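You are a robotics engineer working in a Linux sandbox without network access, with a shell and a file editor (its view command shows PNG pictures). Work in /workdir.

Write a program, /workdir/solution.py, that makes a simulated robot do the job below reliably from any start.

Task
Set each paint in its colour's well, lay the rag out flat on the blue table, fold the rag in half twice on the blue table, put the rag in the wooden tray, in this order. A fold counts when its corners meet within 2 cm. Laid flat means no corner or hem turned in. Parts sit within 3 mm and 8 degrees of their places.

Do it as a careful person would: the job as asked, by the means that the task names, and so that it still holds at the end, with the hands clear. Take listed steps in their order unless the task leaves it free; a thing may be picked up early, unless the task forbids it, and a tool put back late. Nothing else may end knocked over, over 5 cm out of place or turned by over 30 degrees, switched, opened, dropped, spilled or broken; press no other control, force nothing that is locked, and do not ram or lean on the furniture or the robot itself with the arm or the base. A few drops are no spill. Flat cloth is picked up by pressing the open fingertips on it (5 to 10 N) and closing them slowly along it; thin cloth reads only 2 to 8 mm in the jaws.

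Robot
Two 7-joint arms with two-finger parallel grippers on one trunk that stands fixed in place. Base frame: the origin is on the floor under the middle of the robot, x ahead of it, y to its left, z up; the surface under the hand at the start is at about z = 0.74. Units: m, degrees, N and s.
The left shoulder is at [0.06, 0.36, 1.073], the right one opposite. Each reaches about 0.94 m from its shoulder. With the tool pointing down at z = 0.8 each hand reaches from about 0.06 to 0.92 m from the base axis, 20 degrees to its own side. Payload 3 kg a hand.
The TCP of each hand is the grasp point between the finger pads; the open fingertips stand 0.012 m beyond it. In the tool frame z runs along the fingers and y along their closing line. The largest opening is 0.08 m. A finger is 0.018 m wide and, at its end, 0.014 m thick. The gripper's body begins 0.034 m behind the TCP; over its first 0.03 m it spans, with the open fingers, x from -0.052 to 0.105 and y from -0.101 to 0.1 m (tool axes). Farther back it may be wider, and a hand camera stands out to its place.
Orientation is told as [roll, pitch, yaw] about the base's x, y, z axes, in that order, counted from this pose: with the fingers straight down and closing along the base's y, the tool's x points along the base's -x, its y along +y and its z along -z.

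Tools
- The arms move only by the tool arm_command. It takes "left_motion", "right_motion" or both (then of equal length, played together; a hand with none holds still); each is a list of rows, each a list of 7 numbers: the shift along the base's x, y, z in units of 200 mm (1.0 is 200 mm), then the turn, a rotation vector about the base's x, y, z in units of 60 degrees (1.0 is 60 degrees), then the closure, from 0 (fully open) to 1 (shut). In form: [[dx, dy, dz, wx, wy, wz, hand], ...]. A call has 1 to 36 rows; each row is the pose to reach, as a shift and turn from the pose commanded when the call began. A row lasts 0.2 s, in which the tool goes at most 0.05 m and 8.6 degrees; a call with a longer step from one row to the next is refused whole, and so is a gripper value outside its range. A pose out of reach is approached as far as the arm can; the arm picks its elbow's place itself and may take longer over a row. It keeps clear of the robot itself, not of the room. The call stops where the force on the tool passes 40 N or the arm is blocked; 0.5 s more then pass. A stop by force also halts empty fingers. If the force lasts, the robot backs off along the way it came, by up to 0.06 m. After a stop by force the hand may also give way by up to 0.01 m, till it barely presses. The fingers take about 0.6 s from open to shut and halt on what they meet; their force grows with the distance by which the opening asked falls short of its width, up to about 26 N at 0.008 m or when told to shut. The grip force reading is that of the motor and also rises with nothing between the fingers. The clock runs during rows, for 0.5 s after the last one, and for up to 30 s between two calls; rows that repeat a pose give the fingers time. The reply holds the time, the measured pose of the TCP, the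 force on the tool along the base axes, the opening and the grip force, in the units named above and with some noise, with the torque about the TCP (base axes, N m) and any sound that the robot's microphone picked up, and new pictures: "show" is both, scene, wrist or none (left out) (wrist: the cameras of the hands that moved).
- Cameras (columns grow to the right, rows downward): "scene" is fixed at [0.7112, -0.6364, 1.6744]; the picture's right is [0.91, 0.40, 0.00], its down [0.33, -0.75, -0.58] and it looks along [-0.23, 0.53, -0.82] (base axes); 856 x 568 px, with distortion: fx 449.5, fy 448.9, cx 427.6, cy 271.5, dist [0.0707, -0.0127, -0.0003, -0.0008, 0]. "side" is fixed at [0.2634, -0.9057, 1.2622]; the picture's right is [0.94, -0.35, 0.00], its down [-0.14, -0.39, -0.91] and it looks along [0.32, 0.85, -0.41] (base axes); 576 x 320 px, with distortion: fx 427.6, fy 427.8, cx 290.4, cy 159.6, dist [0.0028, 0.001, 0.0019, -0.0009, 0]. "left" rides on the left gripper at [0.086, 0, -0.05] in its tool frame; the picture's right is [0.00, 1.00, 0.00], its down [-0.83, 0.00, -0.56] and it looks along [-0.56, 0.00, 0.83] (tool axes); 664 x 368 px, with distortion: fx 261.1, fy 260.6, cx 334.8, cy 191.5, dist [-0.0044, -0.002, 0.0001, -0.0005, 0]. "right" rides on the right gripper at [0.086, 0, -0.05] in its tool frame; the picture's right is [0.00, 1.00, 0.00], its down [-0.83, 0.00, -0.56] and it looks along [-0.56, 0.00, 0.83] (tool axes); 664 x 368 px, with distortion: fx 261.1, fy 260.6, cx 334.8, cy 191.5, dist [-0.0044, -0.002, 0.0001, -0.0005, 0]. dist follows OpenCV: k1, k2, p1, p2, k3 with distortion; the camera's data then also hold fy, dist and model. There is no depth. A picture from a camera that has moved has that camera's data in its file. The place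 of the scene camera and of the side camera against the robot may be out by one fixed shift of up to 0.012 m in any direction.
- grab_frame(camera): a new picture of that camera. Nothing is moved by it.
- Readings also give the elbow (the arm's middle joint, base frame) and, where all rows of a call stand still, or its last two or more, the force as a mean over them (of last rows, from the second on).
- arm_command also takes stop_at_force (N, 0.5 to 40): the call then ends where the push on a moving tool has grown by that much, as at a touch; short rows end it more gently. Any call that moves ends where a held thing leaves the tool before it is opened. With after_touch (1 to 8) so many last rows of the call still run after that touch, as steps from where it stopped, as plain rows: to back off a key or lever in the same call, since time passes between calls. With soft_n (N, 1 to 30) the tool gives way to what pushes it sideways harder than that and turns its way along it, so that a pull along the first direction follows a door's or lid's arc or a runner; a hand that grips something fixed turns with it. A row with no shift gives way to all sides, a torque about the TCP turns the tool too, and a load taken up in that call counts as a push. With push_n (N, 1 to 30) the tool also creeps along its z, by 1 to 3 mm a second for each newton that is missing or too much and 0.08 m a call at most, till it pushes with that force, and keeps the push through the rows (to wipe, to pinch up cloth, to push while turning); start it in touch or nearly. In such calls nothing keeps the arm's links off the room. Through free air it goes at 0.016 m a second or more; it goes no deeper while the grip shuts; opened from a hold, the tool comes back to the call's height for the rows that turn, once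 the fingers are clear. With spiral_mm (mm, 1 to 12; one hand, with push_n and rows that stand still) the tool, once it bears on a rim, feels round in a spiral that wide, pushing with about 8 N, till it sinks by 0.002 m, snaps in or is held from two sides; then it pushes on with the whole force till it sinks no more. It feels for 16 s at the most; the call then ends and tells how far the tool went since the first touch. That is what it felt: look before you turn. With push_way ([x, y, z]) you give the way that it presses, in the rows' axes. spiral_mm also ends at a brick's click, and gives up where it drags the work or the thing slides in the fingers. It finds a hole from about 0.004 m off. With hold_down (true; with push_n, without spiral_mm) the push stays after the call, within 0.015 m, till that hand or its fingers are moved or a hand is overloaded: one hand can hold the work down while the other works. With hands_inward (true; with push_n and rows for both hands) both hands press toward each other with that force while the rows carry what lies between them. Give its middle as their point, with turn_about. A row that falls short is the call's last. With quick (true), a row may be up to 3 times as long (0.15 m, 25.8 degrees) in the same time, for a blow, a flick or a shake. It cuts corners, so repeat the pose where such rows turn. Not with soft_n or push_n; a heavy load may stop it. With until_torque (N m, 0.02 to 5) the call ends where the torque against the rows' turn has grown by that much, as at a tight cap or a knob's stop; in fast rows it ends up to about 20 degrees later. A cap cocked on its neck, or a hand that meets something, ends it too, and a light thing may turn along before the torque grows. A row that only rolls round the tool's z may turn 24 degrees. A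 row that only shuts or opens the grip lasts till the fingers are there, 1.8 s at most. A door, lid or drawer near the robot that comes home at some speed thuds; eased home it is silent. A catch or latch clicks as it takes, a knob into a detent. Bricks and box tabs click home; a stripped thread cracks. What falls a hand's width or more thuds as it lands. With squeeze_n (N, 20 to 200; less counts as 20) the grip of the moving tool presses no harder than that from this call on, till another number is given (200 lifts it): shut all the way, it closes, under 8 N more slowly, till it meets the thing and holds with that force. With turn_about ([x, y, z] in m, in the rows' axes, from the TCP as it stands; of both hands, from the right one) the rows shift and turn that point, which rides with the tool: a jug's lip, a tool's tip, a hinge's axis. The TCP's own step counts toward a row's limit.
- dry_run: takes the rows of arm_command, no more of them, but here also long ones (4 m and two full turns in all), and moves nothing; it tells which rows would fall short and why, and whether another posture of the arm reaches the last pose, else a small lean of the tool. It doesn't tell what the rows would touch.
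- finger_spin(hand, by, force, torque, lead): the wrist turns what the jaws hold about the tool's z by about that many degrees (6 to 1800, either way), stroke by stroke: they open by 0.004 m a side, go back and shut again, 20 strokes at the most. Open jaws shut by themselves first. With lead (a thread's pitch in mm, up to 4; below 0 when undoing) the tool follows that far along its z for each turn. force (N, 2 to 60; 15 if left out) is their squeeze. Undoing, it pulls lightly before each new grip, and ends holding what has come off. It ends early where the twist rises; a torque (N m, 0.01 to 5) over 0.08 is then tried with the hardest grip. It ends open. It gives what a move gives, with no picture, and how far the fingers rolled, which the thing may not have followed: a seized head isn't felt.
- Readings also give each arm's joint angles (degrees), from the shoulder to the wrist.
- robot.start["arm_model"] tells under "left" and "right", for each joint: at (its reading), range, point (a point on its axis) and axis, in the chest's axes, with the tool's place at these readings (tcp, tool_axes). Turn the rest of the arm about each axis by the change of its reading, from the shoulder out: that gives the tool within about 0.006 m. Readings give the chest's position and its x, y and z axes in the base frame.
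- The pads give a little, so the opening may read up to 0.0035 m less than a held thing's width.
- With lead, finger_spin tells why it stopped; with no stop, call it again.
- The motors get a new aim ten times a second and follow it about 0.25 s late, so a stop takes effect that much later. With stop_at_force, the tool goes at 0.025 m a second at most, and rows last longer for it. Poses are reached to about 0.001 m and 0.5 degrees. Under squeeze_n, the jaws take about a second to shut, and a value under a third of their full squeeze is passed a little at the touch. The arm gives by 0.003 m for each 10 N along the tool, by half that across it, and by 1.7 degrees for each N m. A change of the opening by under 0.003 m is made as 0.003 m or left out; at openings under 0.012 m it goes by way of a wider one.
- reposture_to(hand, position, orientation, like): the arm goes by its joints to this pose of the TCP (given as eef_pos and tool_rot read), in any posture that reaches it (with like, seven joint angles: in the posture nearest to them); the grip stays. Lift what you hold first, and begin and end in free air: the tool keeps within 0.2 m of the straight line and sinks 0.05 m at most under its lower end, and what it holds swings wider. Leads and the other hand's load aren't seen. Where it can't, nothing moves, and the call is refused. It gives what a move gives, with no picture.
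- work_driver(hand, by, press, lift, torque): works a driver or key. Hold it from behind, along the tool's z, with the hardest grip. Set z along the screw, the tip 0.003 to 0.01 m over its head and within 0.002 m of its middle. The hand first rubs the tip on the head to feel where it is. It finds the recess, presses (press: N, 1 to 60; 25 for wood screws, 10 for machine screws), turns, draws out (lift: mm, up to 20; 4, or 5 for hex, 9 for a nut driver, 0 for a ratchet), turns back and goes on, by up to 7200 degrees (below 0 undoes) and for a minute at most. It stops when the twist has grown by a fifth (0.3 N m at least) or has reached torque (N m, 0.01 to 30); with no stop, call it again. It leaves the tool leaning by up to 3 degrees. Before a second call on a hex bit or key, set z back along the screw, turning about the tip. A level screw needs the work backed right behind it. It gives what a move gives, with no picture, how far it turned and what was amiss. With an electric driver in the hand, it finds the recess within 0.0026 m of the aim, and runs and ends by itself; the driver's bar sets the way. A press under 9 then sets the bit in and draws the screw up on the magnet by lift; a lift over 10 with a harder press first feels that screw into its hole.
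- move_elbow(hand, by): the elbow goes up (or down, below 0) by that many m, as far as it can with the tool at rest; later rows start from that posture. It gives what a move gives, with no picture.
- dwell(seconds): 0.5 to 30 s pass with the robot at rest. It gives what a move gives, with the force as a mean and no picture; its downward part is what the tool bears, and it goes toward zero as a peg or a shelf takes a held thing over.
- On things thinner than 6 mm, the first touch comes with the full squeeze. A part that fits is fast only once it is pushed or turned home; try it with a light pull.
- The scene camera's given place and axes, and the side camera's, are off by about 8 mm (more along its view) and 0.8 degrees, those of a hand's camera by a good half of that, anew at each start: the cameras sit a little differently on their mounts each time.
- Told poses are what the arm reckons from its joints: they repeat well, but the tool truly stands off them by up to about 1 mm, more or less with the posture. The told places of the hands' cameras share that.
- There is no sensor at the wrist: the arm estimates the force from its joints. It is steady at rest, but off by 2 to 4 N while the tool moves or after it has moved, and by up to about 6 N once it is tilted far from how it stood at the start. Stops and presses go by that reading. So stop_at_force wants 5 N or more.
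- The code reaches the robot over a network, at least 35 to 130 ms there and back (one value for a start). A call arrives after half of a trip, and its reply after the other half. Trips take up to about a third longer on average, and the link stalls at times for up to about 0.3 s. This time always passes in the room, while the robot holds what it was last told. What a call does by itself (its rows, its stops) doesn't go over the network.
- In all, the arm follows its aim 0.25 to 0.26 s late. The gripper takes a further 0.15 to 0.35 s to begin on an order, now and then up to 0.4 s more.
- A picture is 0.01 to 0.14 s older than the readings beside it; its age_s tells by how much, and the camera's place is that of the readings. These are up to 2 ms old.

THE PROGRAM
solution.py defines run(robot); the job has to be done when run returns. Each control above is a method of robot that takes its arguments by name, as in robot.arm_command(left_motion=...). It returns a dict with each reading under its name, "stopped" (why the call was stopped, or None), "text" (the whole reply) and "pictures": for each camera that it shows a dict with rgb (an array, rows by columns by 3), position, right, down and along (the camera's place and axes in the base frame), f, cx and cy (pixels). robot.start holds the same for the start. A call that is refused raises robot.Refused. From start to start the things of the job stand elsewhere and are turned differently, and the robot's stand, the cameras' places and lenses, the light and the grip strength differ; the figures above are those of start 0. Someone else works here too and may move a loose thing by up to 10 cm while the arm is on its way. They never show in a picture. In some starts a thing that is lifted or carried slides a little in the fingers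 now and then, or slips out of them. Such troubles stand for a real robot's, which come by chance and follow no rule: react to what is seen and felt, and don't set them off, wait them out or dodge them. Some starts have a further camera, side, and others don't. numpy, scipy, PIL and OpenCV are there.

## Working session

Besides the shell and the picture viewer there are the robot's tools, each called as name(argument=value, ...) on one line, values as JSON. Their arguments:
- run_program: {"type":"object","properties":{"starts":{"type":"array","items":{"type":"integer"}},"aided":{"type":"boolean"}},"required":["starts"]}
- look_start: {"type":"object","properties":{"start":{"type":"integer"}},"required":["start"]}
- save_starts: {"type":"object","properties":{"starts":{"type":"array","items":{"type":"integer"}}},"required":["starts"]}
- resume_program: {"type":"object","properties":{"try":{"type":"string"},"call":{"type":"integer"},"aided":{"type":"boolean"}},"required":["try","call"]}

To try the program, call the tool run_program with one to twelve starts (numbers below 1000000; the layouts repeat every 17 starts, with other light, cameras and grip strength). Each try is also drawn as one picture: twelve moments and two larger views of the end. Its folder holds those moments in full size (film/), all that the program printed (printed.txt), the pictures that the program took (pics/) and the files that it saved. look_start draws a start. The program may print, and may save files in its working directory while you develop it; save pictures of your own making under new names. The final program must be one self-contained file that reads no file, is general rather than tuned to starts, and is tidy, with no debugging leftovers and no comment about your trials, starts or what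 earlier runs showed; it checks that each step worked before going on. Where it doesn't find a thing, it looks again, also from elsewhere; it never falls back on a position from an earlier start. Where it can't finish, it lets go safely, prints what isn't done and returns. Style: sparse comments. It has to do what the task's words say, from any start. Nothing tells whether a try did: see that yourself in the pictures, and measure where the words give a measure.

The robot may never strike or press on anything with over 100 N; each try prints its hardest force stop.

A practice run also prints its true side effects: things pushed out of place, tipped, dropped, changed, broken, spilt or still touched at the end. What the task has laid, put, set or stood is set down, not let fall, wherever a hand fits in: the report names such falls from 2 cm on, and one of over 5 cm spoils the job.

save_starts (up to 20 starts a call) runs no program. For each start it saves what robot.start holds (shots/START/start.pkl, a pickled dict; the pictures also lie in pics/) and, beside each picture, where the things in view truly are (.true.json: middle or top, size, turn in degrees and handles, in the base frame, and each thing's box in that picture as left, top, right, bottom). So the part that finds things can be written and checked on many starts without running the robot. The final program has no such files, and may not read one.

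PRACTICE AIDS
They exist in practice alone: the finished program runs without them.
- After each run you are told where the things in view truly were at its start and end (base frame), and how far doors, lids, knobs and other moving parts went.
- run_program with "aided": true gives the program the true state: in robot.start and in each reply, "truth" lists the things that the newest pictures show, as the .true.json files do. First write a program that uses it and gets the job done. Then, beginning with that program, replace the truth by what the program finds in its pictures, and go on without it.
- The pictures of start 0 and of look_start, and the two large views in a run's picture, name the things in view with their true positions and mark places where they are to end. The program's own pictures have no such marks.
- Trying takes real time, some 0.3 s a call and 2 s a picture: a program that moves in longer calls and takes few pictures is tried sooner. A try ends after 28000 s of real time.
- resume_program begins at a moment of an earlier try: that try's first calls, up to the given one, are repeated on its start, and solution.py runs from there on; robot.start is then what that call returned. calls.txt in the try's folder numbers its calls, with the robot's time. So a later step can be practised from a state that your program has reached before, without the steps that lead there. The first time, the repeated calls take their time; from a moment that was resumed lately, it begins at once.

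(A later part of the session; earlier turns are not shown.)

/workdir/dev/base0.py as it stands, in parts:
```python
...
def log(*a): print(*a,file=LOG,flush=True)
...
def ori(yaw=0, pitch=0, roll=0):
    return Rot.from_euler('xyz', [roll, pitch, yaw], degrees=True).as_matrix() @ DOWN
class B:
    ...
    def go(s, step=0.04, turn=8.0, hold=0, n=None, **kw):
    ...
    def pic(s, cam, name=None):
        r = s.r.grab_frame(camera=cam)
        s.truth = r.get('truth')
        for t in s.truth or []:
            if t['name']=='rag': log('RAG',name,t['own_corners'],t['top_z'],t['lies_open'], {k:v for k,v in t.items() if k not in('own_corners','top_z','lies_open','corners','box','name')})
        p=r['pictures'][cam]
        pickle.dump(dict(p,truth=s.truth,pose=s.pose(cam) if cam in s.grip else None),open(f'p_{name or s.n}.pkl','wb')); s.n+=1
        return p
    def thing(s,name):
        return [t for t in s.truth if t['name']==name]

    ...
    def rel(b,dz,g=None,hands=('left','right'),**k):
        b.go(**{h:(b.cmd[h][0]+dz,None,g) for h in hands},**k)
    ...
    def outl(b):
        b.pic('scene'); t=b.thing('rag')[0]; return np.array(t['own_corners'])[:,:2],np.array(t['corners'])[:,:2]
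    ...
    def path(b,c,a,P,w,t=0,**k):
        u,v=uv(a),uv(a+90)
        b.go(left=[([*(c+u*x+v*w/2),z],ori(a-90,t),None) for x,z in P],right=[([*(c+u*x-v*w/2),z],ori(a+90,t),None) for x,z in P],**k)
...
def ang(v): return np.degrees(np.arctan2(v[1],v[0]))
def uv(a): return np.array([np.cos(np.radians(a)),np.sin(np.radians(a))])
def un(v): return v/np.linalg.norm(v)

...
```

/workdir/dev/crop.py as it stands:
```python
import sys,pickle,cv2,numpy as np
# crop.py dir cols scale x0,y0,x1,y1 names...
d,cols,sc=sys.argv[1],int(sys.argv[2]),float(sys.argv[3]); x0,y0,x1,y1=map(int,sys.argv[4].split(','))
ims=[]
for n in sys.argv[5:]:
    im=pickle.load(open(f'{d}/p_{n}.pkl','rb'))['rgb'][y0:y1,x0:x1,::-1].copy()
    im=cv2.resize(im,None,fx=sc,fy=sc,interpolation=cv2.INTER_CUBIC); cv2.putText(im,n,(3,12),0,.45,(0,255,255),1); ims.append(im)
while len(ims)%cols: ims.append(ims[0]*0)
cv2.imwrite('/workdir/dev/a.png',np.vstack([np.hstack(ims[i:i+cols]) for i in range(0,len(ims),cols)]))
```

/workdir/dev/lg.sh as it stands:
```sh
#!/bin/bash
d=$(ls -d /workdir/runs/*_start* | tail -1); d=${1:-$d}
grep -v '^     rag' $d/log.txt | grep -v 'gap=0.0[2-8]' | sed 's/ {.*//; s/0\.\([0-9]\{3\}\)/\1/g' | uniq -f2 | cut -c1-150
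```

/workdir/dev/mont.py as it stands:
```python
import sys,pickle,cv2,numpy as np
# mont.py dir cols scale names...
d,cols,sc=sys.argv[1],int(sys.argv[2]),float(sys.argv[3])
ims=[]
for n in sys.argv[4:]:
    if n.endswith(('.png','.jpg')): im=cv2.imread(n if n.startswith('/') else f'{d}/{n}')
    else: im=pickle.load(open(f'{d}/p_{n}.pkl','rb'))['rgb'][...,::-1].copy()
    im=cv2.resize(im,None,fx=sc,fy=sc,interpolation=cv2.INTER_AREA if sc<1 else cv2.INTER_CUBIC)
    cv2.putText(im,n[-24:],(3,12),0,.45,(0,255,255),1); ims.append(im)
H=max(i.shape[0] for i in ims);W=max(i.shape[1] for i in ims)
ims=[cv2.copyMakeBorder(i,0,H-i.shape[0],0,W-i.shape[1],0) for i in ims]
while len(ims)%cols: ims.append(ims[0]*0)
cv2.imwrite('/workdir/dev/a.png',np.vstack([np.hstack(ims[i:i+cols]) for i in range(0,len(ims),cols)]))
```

```bash
cd /workdir; sed -n 70,95p runs/008_start10/calls.txt | cut -c1-200; grep RAG runs/015_start10/log.txt | cut -c1-200; cat runs/015_start10/solution.py | sed -n '/^def run/,$p'
```

```text
70 130.6 s grab_frame
71 130.7 s grab_frame
72 136.1 s arm_command
73 136.2 s grab_frame
74 138.0 s arm_command
75 138.0 s grab_frame
76 138.1 s grab_frame
77 139.5 s arm_command
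78 139.6 s grab_frame
79 139.7 s grab_frame
80 142.8 s arm_command
81 146.1 s arm_command
82 146.2 s grab_frame
83 146.3 s grab_frame
84 150.0 s arm_command
85 152.2 s arm_command
86 152.9 s arm_command
87 154.1 s arm_command
88 155.2 s arm_command
89 161.4 s arm_command
90 162.8 s arm_command
91 162.9 s grab_frame
92 162.9 s grab_frame
93 165.9 s arm_command
94 166.0 s grab_frame
95 166.1 s grab_frame
RAG None [[0.417, 0.194, 0.749], [0.414, -0.118, 0.742], [0.714, -0.132, 0.741], [0.71, 0.184, 0.741]] 0.756 0.99 {'centre': [0.57, 0.031, 0.741]}
RAG None [[0.752, 0.02, 0.823], [0.447, 0.019, 0.804], [0.434, 0.092, 0.75], [0.743, 0.097, 0.748]] 0.823 0.53 {'centre': [0.591, 0.006, 0.755]}
RAG f1 [[0.742, 0.108, 0.752], [0.432, 0.078, 0.744], [0.427, 0.097, 0.747], [0.745, 0.097, 0.742]] 0.76 0.51 {'centre': [0.584, 0.025, 0.743]}
RAG f2 [[0.742, 0.108, 0.752], [0.432, 0.078, 0.744], [0.427, 0.097, 0.747], [0.745, 0.097, 0.742]] 0.76 0.51 {'centre': [0.584, 0.025, 0.743]}
RAG None [[0.742, 0.108, 0.752], [0.432, 0.078, 0.744], [0.427, 0.097, 0.747], [0.745, 0.097, 0.742]] 0.76 0.51 {'centre': [0.584, 0.025, 0.743]}
RAG p1 [[0.733, 0.101, 0.752], [0.421, 0.077, 0.744], [0.418, 0.094, 0.744], [0.737, 0.09, 0.743]] 0.762 0.5 {'centre': [0.575, 0.022, 0.743]}
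RAG p2 [[0.714, 0.115, 0.752], [0.436, 0.077, 0.748], [0.435, 0.08, 0.76], [0.719, 0.104, 0.742]] 0.768 0.46 {'centre': [0.569, 0.023, 0.745]}
RAG s1 [[0.646, 0.083, 0.823], [0.535, 0.079, 1.073], [0.536, 0.082, 1.082], [0.627, 0.092, 0.824]] 1.089 0.08 {'centre': [0.566, 0.044, 0.96]}
RAG s2 [[0.638, 0.086, 0.821], [0.535, 0.079, 1.073], [0.536, 0.082, 1.082], [0.619, 0.094, 0.822]] 1.089 0.09 {'centre': [0.563, 0.044, 0.96]}
RAG s3 [[0.556, 0.114, 0.816], [0.447, 0.116, 1.067], [0.448, 0.119, 1.077], [0.537, 0.128, 0.817]] 1.083 0.09 {'centre': [0.476, 0.081, 0.953]}
RAG s4 [[0.559, 0.12, 0.817], [0.447, 0.116, 1.067], [0.448, 0.119, 1.077], [0.539, 0.129, 0.818]] 1.083 0.09 {'centre': [0.478, 0.081, 0.954]}
RAG s5 [[0.622, 0.107, 0.757], [0.652, 0.116, 0.867], [0.653, 0.119, 0.877], [0.575, 0.131, 0.744]] 0.883 0.25 {'centre': [0.614, 0.079, 0.799]}
RAG h1 [[0.624, 0.105, 0.741], [0.533, 0.116, 0.812], [0.533, 0.12, 0.822], [0.575, 0.132, 0.744]] 0.829 0.22 {'centre': [0.573, 0.078, 0.772]}
RAG h2 [[0.624, 0.105, 0.741], [0.533, 0.116, 0.812], [0.533, 0.12, 0.822], [0.575, 0.132, 0.744]] 0.829 0.22 {'centre': [0.573, 0.078, 0.772]}
RAG None [[0.624, 0.105, 0.741], [0.533, 0.116, 0.812], [0.533, 0.119, 0.822], [0.575, 0.132, 0.744]] 0.829 0.22 {'centre': [0.573, 0.078, 0.772]}
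RAG l1 [[0.621, 0.105, 0.741], [0.604, 0.105, 0.756], [0.603, 0.107, 0.764], [0.575, 0.132, 0.744]] 0.781 0.25 {'centre': [0.589, 0.071, 0.752]}
RAG l2 [[0.621, 0.105, 0.741], [0.604, 0.105, 0.756], [0.603, 0.107, 0.764], [0.575, 0.132, 0.744]] 0.781 0.25 {'centre': [0.589, 0.071, 0.752]}
RAG l4 [[0.612, 0.102, 0.741], [0.6, 0.089, 0.749], [0.599, 0.097, 0.765], [0.571, 0.128, 0.744]] 0.786 0.26 {'centre': [0.589, 0.066, 0.755]}
RAG l5 [[0.612, 0.102, 0.741], [0.6, 0.089, 0.749], [0.599, 0.097, 0.765], [0.571, 0.128, 0.744]] 0.786 0.26 {'centre': [0.589, 0.066, 0.755]}
RAG fold [[0.612, 0.102, 0.741], [0.6, 0.089, 0.749], [0.599, 0.097, 0.765], [0.571, 0.128, 0.744]] 0.786 0.26 {'centre': [0.589, 0.066, 0.755]}
def run(robot):
    b=B(robot); c=b.cs()
    L=c[0]+[0.018,-0.013]; Rr=c[1]+[0.018,0.013]
    b.go(left=([*L,0.88],ori(-90),0.5),right=([*Rr,0.88],ori(90),0.5))
    b.pinch({'left':(L,ori(-90)),'right':(Rr,ori(90))},op=0.044)
    w=np.linalg.norm(L-Rr)
    def path(c,a,P,w,yl=-90,yr=90,t=0,**k):
        u,v=uv(a),uv(a+90)
        b.go(left=[([*(c+u*x+v*w/2),z],ori(a+yl,t),None) for x,z in P],right=[([*(c+u*x-v*w/2),z],ori(a+yr,t),None) for x,z in P],**k)
    c0=np.array([0.60,0.085]); a=-90
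    path(np.array([0.45,0.04]),0,[(0,0.85),(0.05,1.0),(0.05,1.07)],w)
    for aa in np.linspace(0,a,5)[1:]: path(c0,aa,[(-0.015,1.07)],w)
    path(c0,a,[(-0.015,1.06)],w,hold=5)
    path(c0,a,[(0.005,1.04),(0.085,0.96),(0.185,0.87)],w,step=0.02,hold=2)
    path(c0,a,[(0.115,0.85),(0.065,0.82)],w,step=0.02,hold=2)
    c=b.cs(); u,v=uv(a),uv(a+90)
    L=c[3]+0.012*u-0.013*v; Rr=c[2]+0.010*u+0.013*v
    b.go(left=[([*(L+.02*u),0.785],None,None),([*L,0.76],None,None)],right=[([*(Rr+.02*u),0.785],None,None),([*Rr,0.76],None,None)],step=0.015,hold=2)
    b.go(left=(None,None,0.4),right=(None,None,0.4),n=1,hold=1)
    b.rel([0,0,.06],step=0.02); b.rel([0,0,.08]); b.pic('left','f1');b.pic('right','f2')
    c,o=b.outl()
    S=(c[1]+c[2])/2; F=o[np.argmin(np.linalg.norm(o-(S+.15*u),axis=1))]; log('S,F',S,F)
    Rr=F+0.018*v-0.013*u; L=S+0.014*(u+v)
    RL,RR=ori(a+45,-12),ori(a+180,-12)
    b.go(left=([0.6,0.25,0.95],None,0.05),right=([0.45,-0.2,0.95],None,0.45))
    b.go(right=[([*(Rr+0.08*u),0.86],RR,0.45),([*Rr,0.80],RR,0.45),([*Rr,0.768],RR,0.45)],left=[([*(L-0.08*u),0.86],RL,0.05),([*L,0.80],RL,0.05),([*L,0.768],RL,0.05)],hold=1)
    b.pin3('right',0.044,rate=0); b.pic('right','p1')
    b.pin3('left',0.076); b.pic('left','p2')
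    w=np.linalg.norm(L-Rr); m=(L+Rr)/2
    path(m,a+90,[(0.03,0.85),(0.10,0.98),(0.10,1.08)],w,-45,90,-12,hold=2)
    b.pic('side','s1');b.pic('scene','s2')
    c0=np.array([0.47,0.05])
    for aa in np.linspace(a+90,0,3)[1:]: path(c0,aa,[(-0.015,1.08)],w,-45,90,-12)
    path(c0,0,[(-0.015,1.075)],w,-45,90,-12,hold=6);b.pic('side','s3');b.pic('scene','s4')
    path(c0,0,[(0.005,1.05),(0.085,0.97),(0.19,0.875)],w,-45,90,-12,step=0.02,hold=2);b.pic('scene','s5')
    path(c0,0,[(0.12,0.855),(0.07,0.82)],w,-45,90,-12,step=0.02,hold=2)
    b.pic('left','h1');b.pic('right','h2'); c,o=b.outl()
    S=(c[0]+c[3])/2; u,v=uv(0),uv(90); F=o[np.argmin(np.linalg.norm(o-(S-.15*v),axis=1))]; log('S,F',S,F)
    L=S+0.018*(u-v); Rr=F+0.012*u+0.013*v
    b.go(left=[([*(L+.02*u),0.785],None,None),([*L,0.764],None,None)],right=[([*(Rr+.02*u),0.785],None,None),([*Rr,0.764],None,None)],step=0.015,hold=2)
    b.pic('left','l1');b.pic('right','l2')
    b.go(left=(None,None,0.3),right=(None,None,0.4),n=1,hold=1)
    b.rel([0,0,.06],step=0.02);b.pic('left','l4');b.pic('right','l5')
    b.go(right=([0.45,-0.3,1.0],ori(0),0),left=([0.45,0.25,1.0],ori(0),0))
    b.look([0.54,0.05],0.22,0,'fold')
```

```bash
cd /workdir; cat >> dev/base0.py <<'EOF'

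def midpinch(b,L,Rr,a,t=-12,push=8,name='m'):
    u,v=uv(a),uv(a+90); RL,RR=ori(a-90,t),ori(a+90,t)
    b.go(left=([*(L+0.10*v),0.92],RL,0),right=([*(Rr-0.10*v),0.92],RR,0))
    b.go(right=[([*(Rr-0.06*v),0.86],RR,0),([*Rr,0.80],RR,0),([*Rr,0.768],RR,0)],left=[([*(L+0.06*v),0.86],RL,0),([*L,0.80],RL,0),([*L,0.768],RL,0)],hold=1)
    for h in ('left','right'): b.go(**{h:([*b.cmd[h][0][:2],0.745],None,None)},stop_at_force=6)
    b.rel([1e-5,0,0],None,n=1,hold=1,push_n=push)
    b.rel([1e-5,0,0],0.84,n=12,push_n=push)
    b.rel([0,0,0],1,n=1,hold=2,push_n=push,squeeze_n=26); b.pic('left',name+'1'); b.pic('right',name+'2')
EOF
cat > dev/e22.py <<'EOF'
def run(robot):
    b=B(robot); c,o=b.outl()
    A=(c[0]+c[3])/2; Bb=(c[1]+c[2])/2; v=un(A-Bb); a=ang(v)-90
    L=A-0.016*v; Rr=Bb+0.016*v; w=np.linalg.norm(L-Rr); m=(L+Rr)/2
    midpinch(b,L,Rr,a,name='m')
    b.path(m,a,[(0,0.83),(0,0.92)],w,-12,step=0.02,hold=1); b.pic('side','s1'); b.pic('scene','s2')
    th=-45; c0=np.array([0.56,0.03])
    for aa in np.linspace(a,th,3)[1:]: b.path(c0,aa,[(-0.10,0.92)],w,-12)
    b.path(c0,th,[(-0.12,0.90)],w,-12,hold=3); b.pic('side','s3')
    b.path(c0,th,[(-0.12,0.875),(-0.04,0.86),(0.02,0.835),(0.06,0.80),(0.08,0.768)],w,-12,step=0.02,hold=1); b.pic('left','h1');b.pic('right','h2')
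    b.go(left=(None,None,0.3),right=(None,None,0.3),n=1,hold=1)
    b.rel([0,0,.06],step=0.02);b.rel([0,0,.1]);b.pic('left','l4');b.pic('right','l5');b.pic('scene','l6')
EOF
cat dev/base0.py dev/e22.py > solution.py
```

```text
(no output)
```

resume_program(try="008_start10", call=83, aided=true)

```text
start 10: the program ran to its end; ended at 182 s after 26 calls; force stops 0; side effects: cloth tray was pushed out of place; picture: runs/025_start10/film.png
truly, at the start (base frame, m): enamel palette middle [0.577, 0.557, 0.745], turned 84.0 degrees; paint pan middle [0.419, 0.531, 0.751], turned -83.0 degrees; paint pan middle [0.43, 0.439, 0.751], turned -78.0 degrees; paint pan middle [0.408, 0.623, 0.751], turned -88.0 degrees; paint pan middle [0.414, 0.577, 0.751], turned -78.0 degrees; paint pan middle [0.425, 0.485, 0.751], turned -88.0 degrees; rag middle [0.567, 0.244, 0.75], its own corners [[0.426, 0.344, 0.741], [0.429, 0.17, 0.744], [0.714, 0.123, 0.741], [0.704, 0.335, 0.741]], 59% lying open; blue table top [0.695, 0.24, 0.74], turned 90.0 degrees; cloth tray top [0.636, -0.047, 0.745], turned -86.0 degrees; wooden tray middle [0.636, -0.047, 0.755], turned -86.0 degrees; grey paint tray middle [0.419, 0.531, 0.745], turned -83.0 degrees
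truly, at the end (base frame, m): enamel palette middle [0.577, 0.557, 0.745], turned 84.0 degrees; paint pan middle [0.419, 0.531, 0.751], turned -83.0 degrees; paint pan middle [0.43, 0.439, 0.751], turned -78.0 degrees; paint pan middle [0.408, 0.623, 0.751], turned -88.0 degrees; paint pan middle [0.414, 0.577, 0.751], turned -78.0 degrees; paint pan middle [0.425, 0.485, 0.751], turned -88.0 degrees; rag middle [0.579, 0.008, 0.743], its own corners [[0.647, 0.174, 0.747], [0.424, -0.049, 0.744], [0.416, -0.054, 0.741], [0.643, 0.168, 0.744]], 50% lying open; blue table top [0.695, 0.24, 0.74], turned 90.0 degrees; cloth tray top [0.644, -0.302, 0.745], turned -90.0 degrees; wooden tray middle [0.644, -0.302, 0.755], turned -90.0 degrees
```

```bash
cd /workdir; bash dev/lg.sh; python3 dev/mont.py runs/025_start10 3 0.9 m1 m2 s1 s3 h1 h2 l4 l5 l6
```

```text
RAG None [[417, 194, 749], [414, -118, 742], [714, -132, 741], [0.71, 184, 741]] 756 0.99
l t=159.8 14s [5642 1723 7555] F=[-0.2, -1.7, 8.6] gap=0128 gf=1.9 
r t=159.8 14s [ 5635 -107   7555] F=[0.3, -0.3, 8.7] gap=0118 gf=1.2 
l t=166.3 23s [5651 1721 7557] F=[1.2, 0.4, 7.3] gap=0038 gf=20.0 
r t=166.3 23s [ 5639 -107   7554] F=[-1.4, -1.6, 10.3] gap=0042 gf=5.4 
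RAG m1 [[0.45, 196, 746], [448, -0.12, 741], [686, -132, 741], [0.69, 188, 741]] 764 0.8
l t=169.0 11s [5618 1735 9167] F=[0.4, -1.1, 2.0] gap=0038 gf=19.6 
r t=169.0 11s [ 5634 -1094  9152] F=[1.7, 1.1, -0.2] gap=0038 gf=5.3 
RAG s1 [[558, 196, 786], [566, -117, 783], [563, -128, 776], [554, 188, 0.78]] 917 0.1
RAG s2 [[553, 197, 786], [562, -117, 784], [559, -128, 777], [0.55, 188, 0.78]] 918 0.1
l t=170.7 7s [5194 199  9171] F=[0.2, -0.8, 2.0] gap=0038 gf=19.6 
r t=170.7 7s [ 4128 -063   9153] F=[0.4, 0.7, -0.8] gap=0038 gf=5.1 
l t=171.9 5s [5881 2009 9172] F=[-0.6, -1.5, 1.8] gap=0038 gf=20.0 
r t=171.9 5s [3.885e-01 5.000e-04 9.161e-01] F=[1.6, -1.3, -1.1] gap=0038 gf=5.0 
l t=173.2 5s [5735 2149 8969] F=[0.2, -1.3, 0.9] gap=0038 gf=19.5 
r t=173.2 5s [3747 0147 8948] F=[0.8, 0.2, -1.6] gap=0038 gf=4.8 
RAG s3 [[582, 241, 764], [367, 012, 763], [356, 006, 756], [574, 237, 0.76]] 898 0.12
l t=177.3 17s [7143 073  7649] F=[-0.7, -0.7, 1.0] gap=0038 gf=19.7 
r t=177.3 17s [ 516  -1267  7631] F=[0.9, 0.7, -0.8] gap=0042 gf=4.8 
RAG h1 [[648, 175, 747], [424, -049, 744], [416, -054, 741], [643, 168, 744]] 772 0.46
RAG l4 [[647, 174, 747], [424, -049, 744], [416, -054, 741], [643, 168, 744]] 767 0.5
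```

View /workdir/dev/a.png

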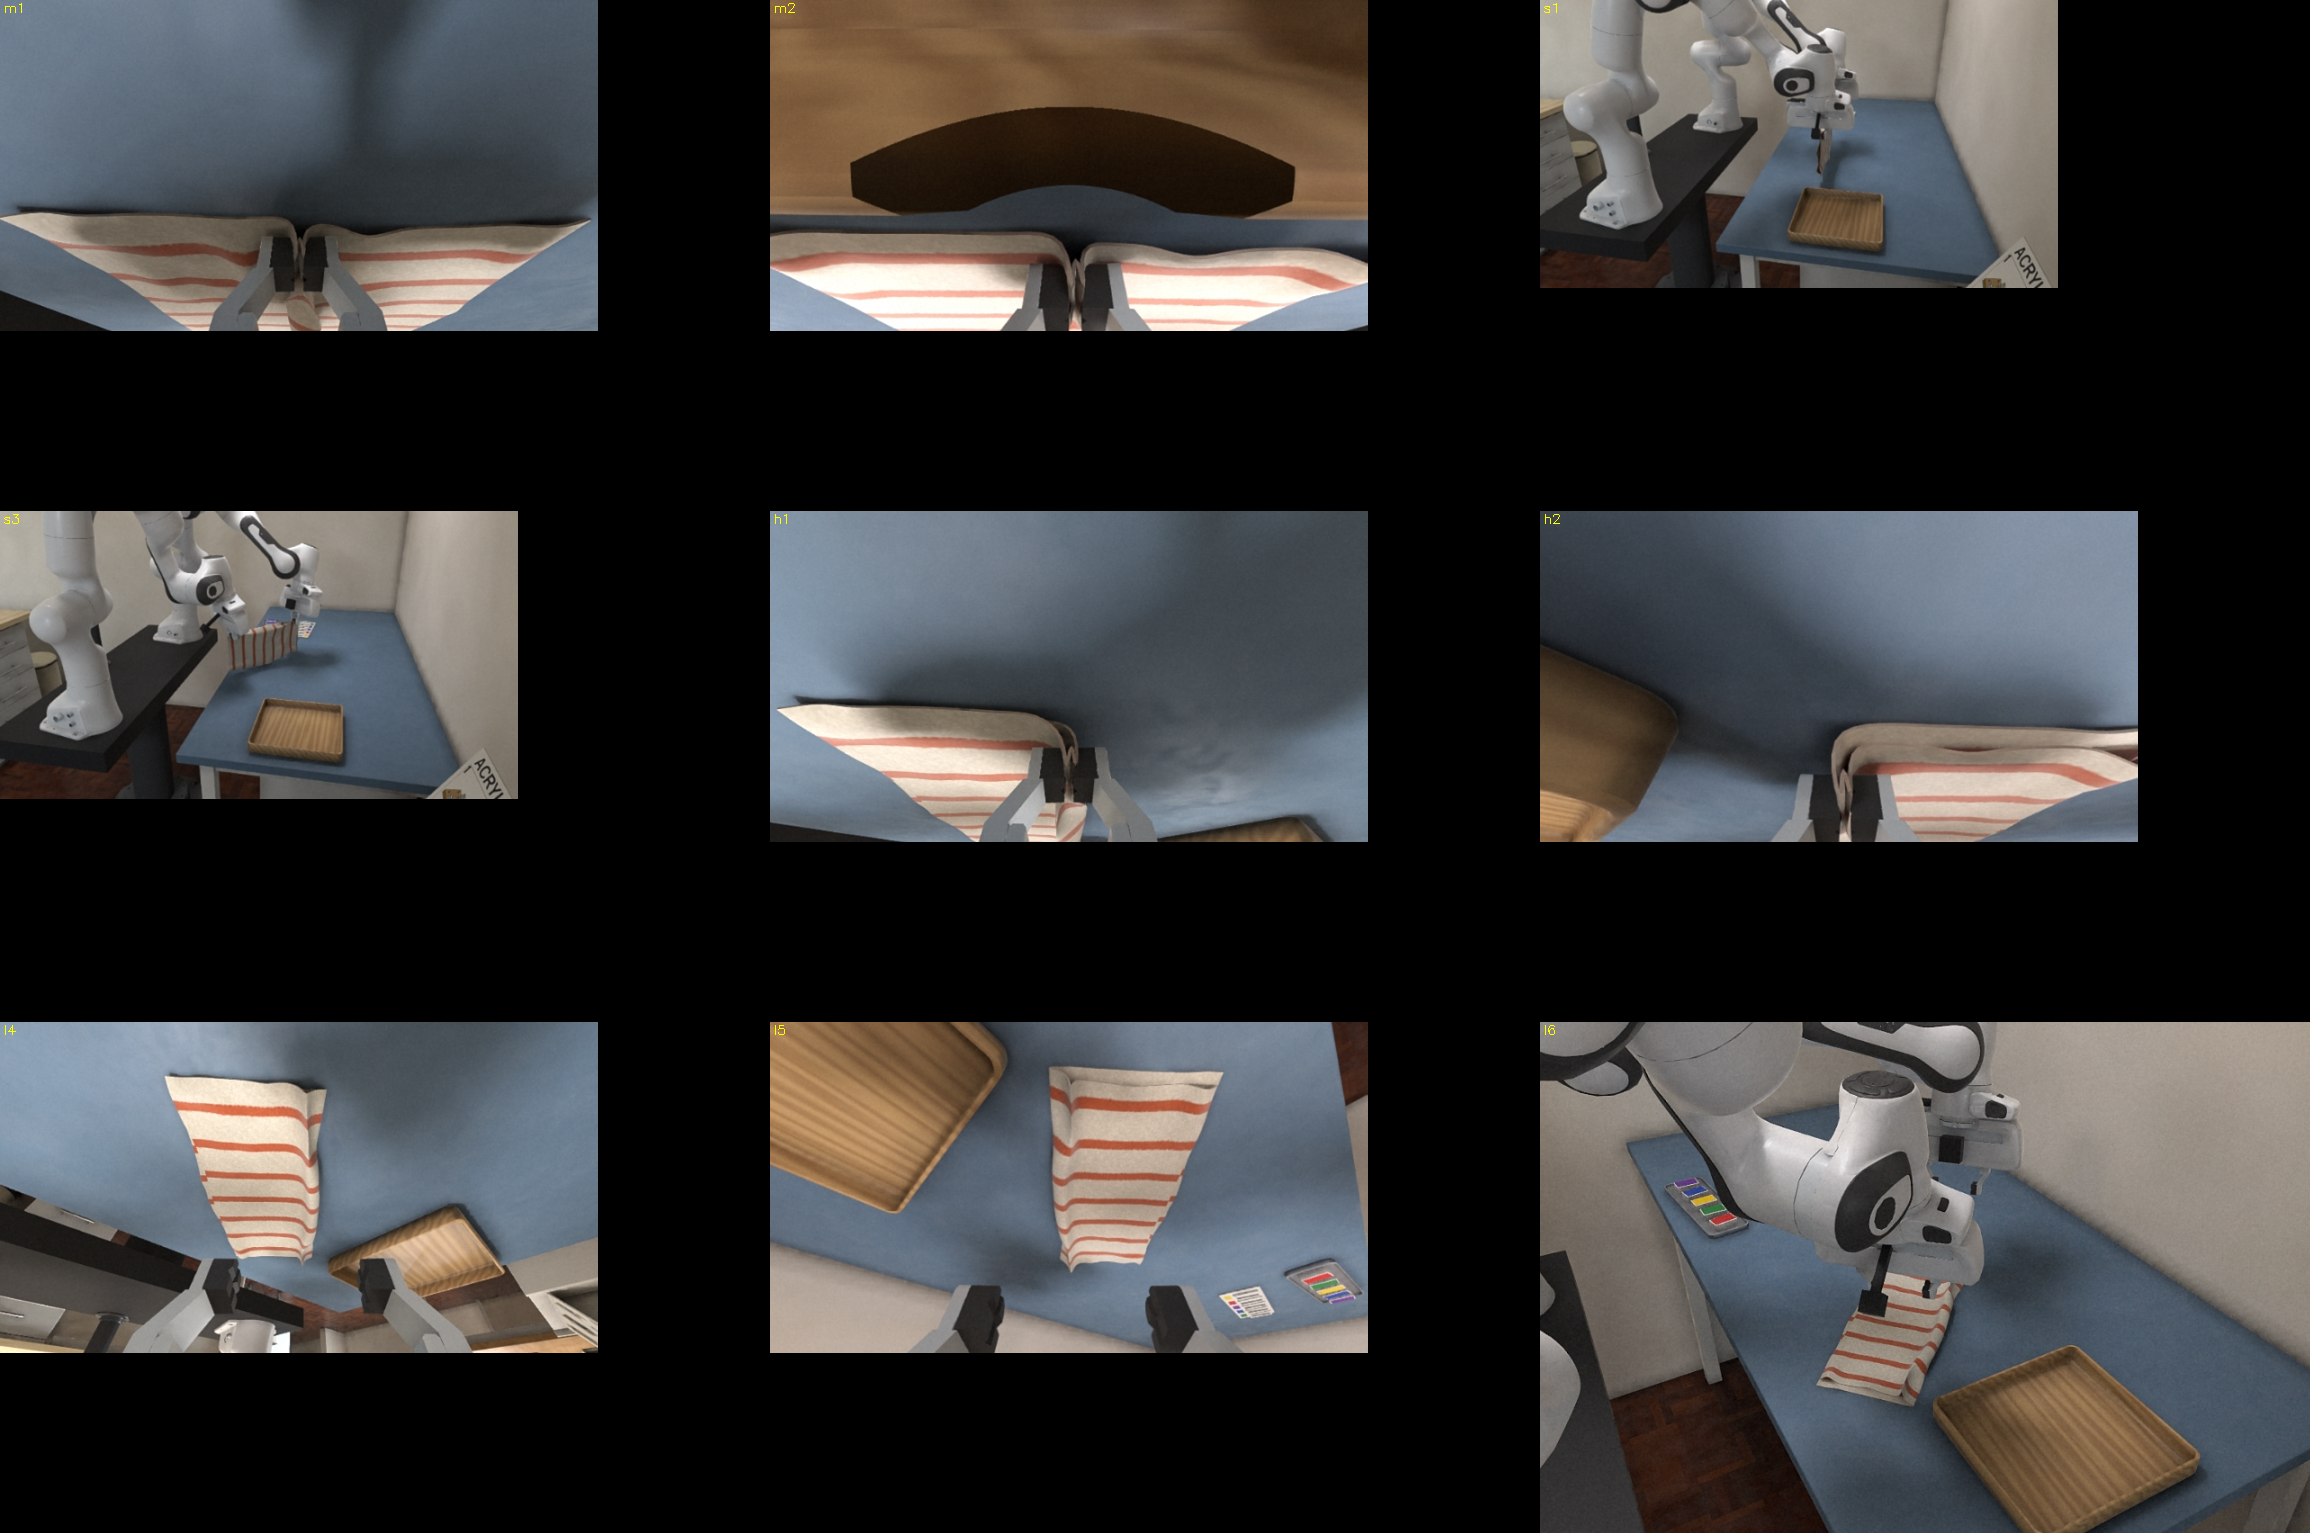

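```bash
cd /workdir; tail -2 runs/025_start10/calls.txt; cat > dev/e23.py <<'EOF'
def run(robot):
    b=B(robot); c,o=b.outl(); log(o)
    S=c.mean(0); u=un(c[0]+c[3]-c[1]-c[2]); a=ang(u); v=uv(a+90)
    W=np.sort((S-o)@v)[2:].mean(); log('W',W)
    L=S-0.018*v; Rr=S-(W-0.016)*v; w=np.linalg.norm(L-Rr); m=(L+Rr)/2
    midpinch(b,L,Rr,a,name='m')
    b.path(m,a,[(0,0.83),(0,0.92)],w,-12,step=0.02,hold=1); b.pic('side','s1'); b.pic('scene','s2')
    th=0; c0=np.array([0.54,0.08])
    for aa in np.linspace(a,th,3)[1:]: b.path(c0,aa,[(-0.10,0.92)],w,-12)
    b.path(c0,th,[(-0.12,0.90)],w,-12,hold=3); b.pic('side','s3')
    b.path(c0,th,[(-0.12,0.875),(-0.04,0.86),(0.02,0.835),(0.06,0.80),(0.08,0.768)],w,-12,step=0.02,hold=1); b.pic('left','h1');b.pic('right','h2')
    b.go(left=(None,None,0.3),right=(None,None,0.3),n=1,hold=1)
    b.rel([0,0,.06],step=0.02);b.rel([0,0,.06]);b.pic('left','l4');b.pic('right','l5');b.pic('scene','l6')
EOF
cat dev/base0.py dev/e23.py > solution.py
```

```text
108 182.2 s grab_frame
109 182.3 s grab_frame
```

resume_program(try="025_start10", call=109, aided=true)

```text
start 10: the program ran to its end; ended at 221 s after 26 calls; force stops 0; side effects: cloth tray was pushed out of place; picture: runs/026_start10/film.png
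truly, at the start (base frame, m): enamel palette middle [0.577, 0.557, 0.745], turned 84.0 degrees; paint pan middle [0.419, 0.531, 0.751], turned -83.0 degrees; paint pan middle [0.43, 0.439, 0.751], turned -78.0 degrees; paint pan middle [0.408, 0.623, 0.751], turned -88.0 degrees; paint pan middle [0.414, 0.577, 0.751], turned -78.0 degrees; paint pan middle [0.425, 0.485, 0.751], turned -88.0 degrees; rag middle [0.567, 0.244, 0.75], its own corners [[0.426, 0.344, 0.741], [0.429, 0.17, 0.744], [0.714, 0.123, 0.741], [0.704, 0.335, 0.741]], 59% lying open; blue table top [0.695, 0.24, 0.74], turned 90.0 degrees; cloth tray top [0.636, -0.047, 0.745], turned -86.0 degrees; wooden tray middle [0.636, -0.047, 0.755], turned -86.0 degrees; grey paint tray middle [0.419, 0.531, 0.745], turned -83.0 degrees
truly, at the end (base frame, m): enamel palette middle [0.577, 0.557, 0.745], turned 84.0 degrees; paint pan middle [0.43, 0.439, 0.751], turned -78.0 degrees; paint pan middle [0.408, 0.623, 0.751], turned -88.0 degrees; paint pan middle [0.414, 0.577, 0.751], turned -78.0 degrees; paint pan middle [0.425, 0.485, 0.751], turned -88.0 degrees; rag middle [0.568, 0.079, 0.745], its own corners [[0.515, 0.169, 0.741], [0.497, 0.156, 0.746], [0.477, 0.143, 0.743], [0.486, 0.136, 0.741]], 29% lying open; blue table top [0.695, 0.24, 0.74], turned 90.0 degrees; cloth tray top [0.644, -0.302, 0.745], turned -90.0 degrees; wooden tray middle [0.644, -0.302, 0.755], turned -90.0 degrees
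```

```bash
cd /workdir; bash dev/lg.sh; python3 dev/mont.py runs/026_start10 3 0.8 m1 m2 s1 s3 h1 h2 l4 l5
```

```text
RAG None [[647, 174, 747], [424, -049, 744], [416, -054, 741], [643, 168, 744]] 767 0.5
[[ 416 -054]
 [ 514 -157]
 [ 739  064]
 [ 647  174]]
W 14164431397533395
l t=198.0 27s [5462 046  7561] F=[-0.4, -1.6, 8.5] gap=0122 gf=1.2 
r t=198.0 27s [ 6213 -0282  7557] F=[0.5, 1.1, 8.0] gap=015 gf=7.4 
l t=203.9 36s [5463 046  7561] F=[-0.3, -1.0, 8.2] gap=0048 gf=4.7 
r t=203.9 36s [ 6212 -0281  7558] F=[-0.7, -0.7, 7.7] gap=0038 gf=6.4 
RAG m1 [[616, 153, 747], [448, -026, 742], [0.44, -042, 743], [627, 0.15, 741]] 773 0.41
l t=206.7 19s [5447 0478 9161] F=[2.2, -1.8, 1.1] gap=0045 gf=4.4 
r t=206.7 19s [ 6195 -0297  9155] F=[-0.3, 1.5, -2.5] gap=0038 gf=6.2 
RAG s1 [[533, 067, 779], [534, 053, 778], [537, 047, 757], [556, 054, 0.76]] 933 0.08
RAG s2 [[534, 069, 779], [535, 054, 778], [539, 048, 757], [557, 055, 0.76]] 933 0.08
l t=208.2 10s [4267 0921 916 ] F=[1.3, -5.0, 1.6] gap=0045 gf=4.6 
r t=208.2 10s [ 4677 -0092  9146] F=[1.1, 1.2, -2.4] gap=0038 gf=6.3 
l t=209.4 9s [4396 1342 9162] F=[0.7, -3.3, 2.2] gap=0045 gf=3.7 
r t=209.4 9s [4397 026  9154] F=[2.6, 0.5, 0.1] gap=0038 gf=6.5 
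l t=210.8 10s [4201 134  896 ] F=[1.2, -2.2, 1.5] gap=0045 gf=3.8 
r t=210.8 10s [4193 0255 8956] F=[0.9, 2.5, -1.2] gap=0038 gf=6.6 
RAG s3 [[0.42, 156, 0.76], [413, 145, 758], [422, 138, 741], [0.43, 129, 741]] 912 0.08
l t=215.5 32s [6208 1344 7658] F=[1.1, -1.3, 5.9] gap=0048 gf=4.5 
r t=215.5 32s [6196 0259 7646] F=[0.9, 1.7, 2.8] gap=0038 gf=20.1 
RAG h1 [[515, 168, 741], [496, 154, 746], [477, 0.14, 743], [486, 134, 741]] 782 0.24
RAG l4 [[515, 169, 741], [497, 156, 746], [477, 143, 743], [486, 136, 741]] 768 0.29
```

View /workdir/dev/a.png

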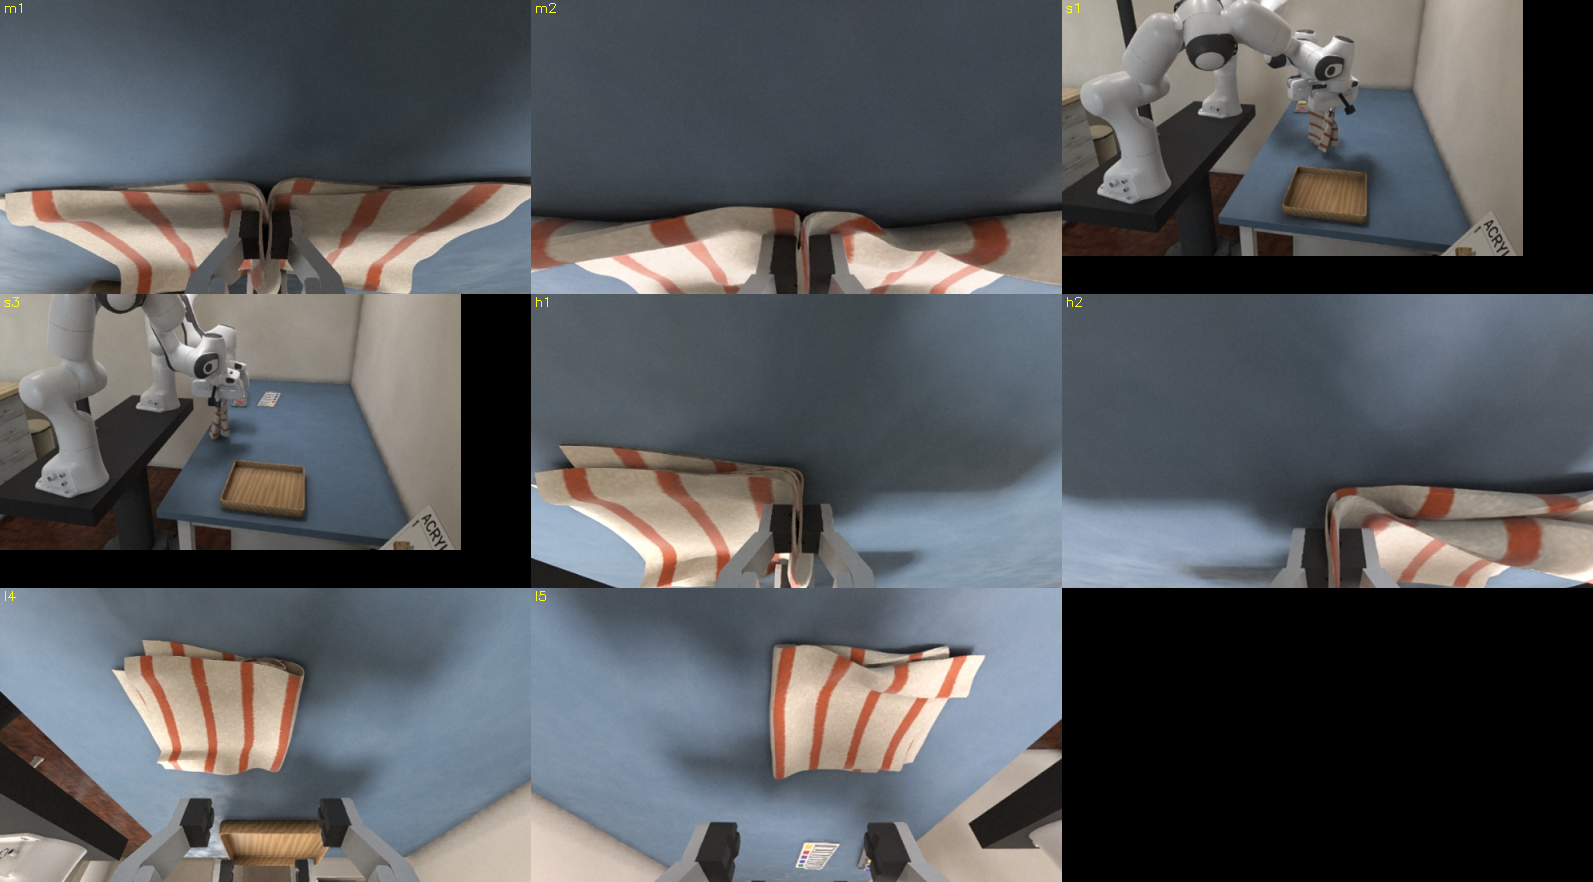

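```bash
cd /workdir; cat >> dev/base0.py <<'EOF'

def uvlog(b,S,a,name,cam='scene'):
    b.pic(cam,name); c=np.array(b.thing('rag')[0]['own_corners']); d=c[:,:2]-S
    log('UV',name,'u',np.round(d@uv(a)*1000).astype(int),'v',np.round(d@uv(a+90)*1000).astype(int),'z',np.round(c[:,2]*1000-740).astype(int),'max',int(1000*max(np.linalg.norm(p-q) for p in c for q in c)),b.last['left_finger_gap'],b.last['right_finger_gap'])
def down(b,L,Rr,a,g=0,t=-12,push=8,gr=None):
    gr=g if gr is None else gr
    u,v=uv(a),uv(a+90); RL,RR=ori(a-90,t),ori(a+90,t)
    b.go(right=[([*(Rr-0.06*v),0.88],RR,gr),([*Rr,0.80],RR,gr),([*Rr,0.768],RR,gr)],left=[([*(L+0.06*v),0.88],RL,g),([*L,0.80],RL,g),([*L,0.768],RL,g)],hold=1)
    for h in ('left','right'): b.go(**{h:([*b.cmd[h][0][:2],0.745],None,None)},stop_at_force=6)
    b.rel([1e-5,0,0],None,n=1,hold=1,push_n=push)
EOF
cat > dev/e24.py <<'EOF'
def run(robot):
    b=B(robot); c,o=b.outl()
    S=c.mean(0); u=un(c[0]+c[3]-c[1]-c[2]); a=ang(u); v=uv(a+90)
    W=np.sort((S-o)@v)[2:].mean()
    L=S-0.018*v; Rr=S-(W-0.016)*v; w=np.linalg.norm(L-Rr); m=(L+Rr)/2
    uvlog(b,S,a,'a')
    down(b,L,Rr,a); uvlog(b,S,a,'b')
    for i,g in enumerate([0.14,0.28,0.42,0.56,0.70,0.84]):
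        b.rel([1e-5,0,0],g,n=2,push_n=8); uvlog(b,S,a,f'c{i}'); b.pic('left',f'l{i}')
    b.rel([0,0,0],1,n=1,hold=2,push_n=8,squeeze_n=26); uvlog(b,S,a,'d')
    b.path(m,a,[(0,0.83),(0,0.92)],w,-12,step=0.02,hold=3); uvlog(b,S,a,'e')
EOF
cat dev/base0.py dev/e24.py > solution.py
```

```text
(no output)
```

resume_program(try="025_start10", call=109, aided=true)

```text
start 10: the program ran to its end; ended at 211 s after 29 calls; force stops 0; side effects: cloth tray was pushed out of place; paint cloth is still touched; picture: runs/027_start10/film.png
truly, at the start (base frame, m): enamel palette middle [0.577, 0.557, 0.745], turned 84.0 degrees; paint pan middle [0.419, 0.531, 0.751], turned -83.0 degrees; paint pan middle [0.43, 0.439, 0.751], turned -78.0 degrees; paint pan middle [0.408, 0.623, 0.751], turned -88.0 degrees; paint pan middle [0.414, 0.577, 0.751], turned -78.0 degrees; paint pan middle [0.425, 0.485, 0.751], turned -88.0 degrees; rag middle [0.567, 0.244, 0.75], its own corners [[0.426, 0.344, 0.741], [0.429, 0.17, 0.744], [0.714, 0.123, 0.741], [0.704, 0.335, 0.741]], 59% lying open; blue table top [0.695, 0.24, 0.74], turned 90.0 degrees; cloth tray top [0.636, -0.047, 0.745], turned -86.0 degrees; wooden tray middle [0.636, -0.047, 0.755], turned -86.0 degrees; grey paint tray middle [0.419, 0.531, 0.745], turned -83.0 degrees
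truly, at the end (base frame, m): enamel palette middle [0.577, 0.557, 0.745], turned 84.0 degrees; paint pan middle [0.419, 0.531, 0.751], turned -83.0 degrees; paint pan middle [0.43, 0.439, 0.751], turned -78.0 degrees; paint pan middle [0.408, 0.623, 0.751], turned -88.0 degrees; paint pan middle [0.414, 0.577, 0.751], turned -78.0 degrees; paint pan middle [0.425, 0.485, 0.751], turned -88.0 degrees; rag middle [0.582, 0.008, 0.847], its own corners [[0.53, 0.066, 0.78], [0.528, 0.05, 0.779], [0.53, 0.044, 0.757], [0.549, 0.052, 0.761]], 9% lying open; blue table top [0.695, 0.24, 0.74], turned 90.0 degrees; cloth tray top [0.644, -0.302, 0.745], turned -90.0 degrees; wooden tray middle [0.644, -0.302, 0.755], turned -90.0 degrees
```

```bash
cd /workdir; grep UV runs/027*/log.txt; python3 dev/crop.py runs/027_start10 2 2 130,190,530,368 l0 l1 l2 l3 l4 l5
```

```text
UV a u [ 162 -154 -163  155] v [ 1 -1  1 -1] z [7 4 1 4] max 324 0.056 0.0563
UV b u [ 162 -154 -163  154] v [ 2 -1  1  0] z [6 4 1 4] max 324 0.0778 0.08
UV c0 u [ 157 -149 -159  150] v [ 3 -2  0  1] z [7 4 1 4] max 315 0.0678 0.0678
UV c1 u [ 151 -143 -153  144] v [ 3 -2  0  1] z [6 4 1 4] max 304 0.057 0.0566
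UV c2 u [ 146 -138 -148  138] v [ 3 -2 -1  1] z [6 4 1 4] max 294 0.0458 0.0454
UV c3 u [ 140 -132 -142  133] v [ 3 -2 -1  1] z [6 4 1 4] max 282 0.0346 0.0346
UV c4 u [ 135 -127 -137  131] v [ 2 -1  0 -1] z [6 4 1 3] max 272 0.0234 0.023
UV c5 u [ 131 -120 -134  129] v [ 3  0 -1 -1] z [3 4 2 1] max 264 0.0122 0.0144
UV d u [ 125 -118 -135  130] v [ 8  1 -2 -2] z [7 3 3 1] max 264 0.0048 0.0064
UV e u [  1 -11 -14   6] v [  6  -4  -9 -18] z [40 39 17 21] max 31 0.0045 0.0038
```

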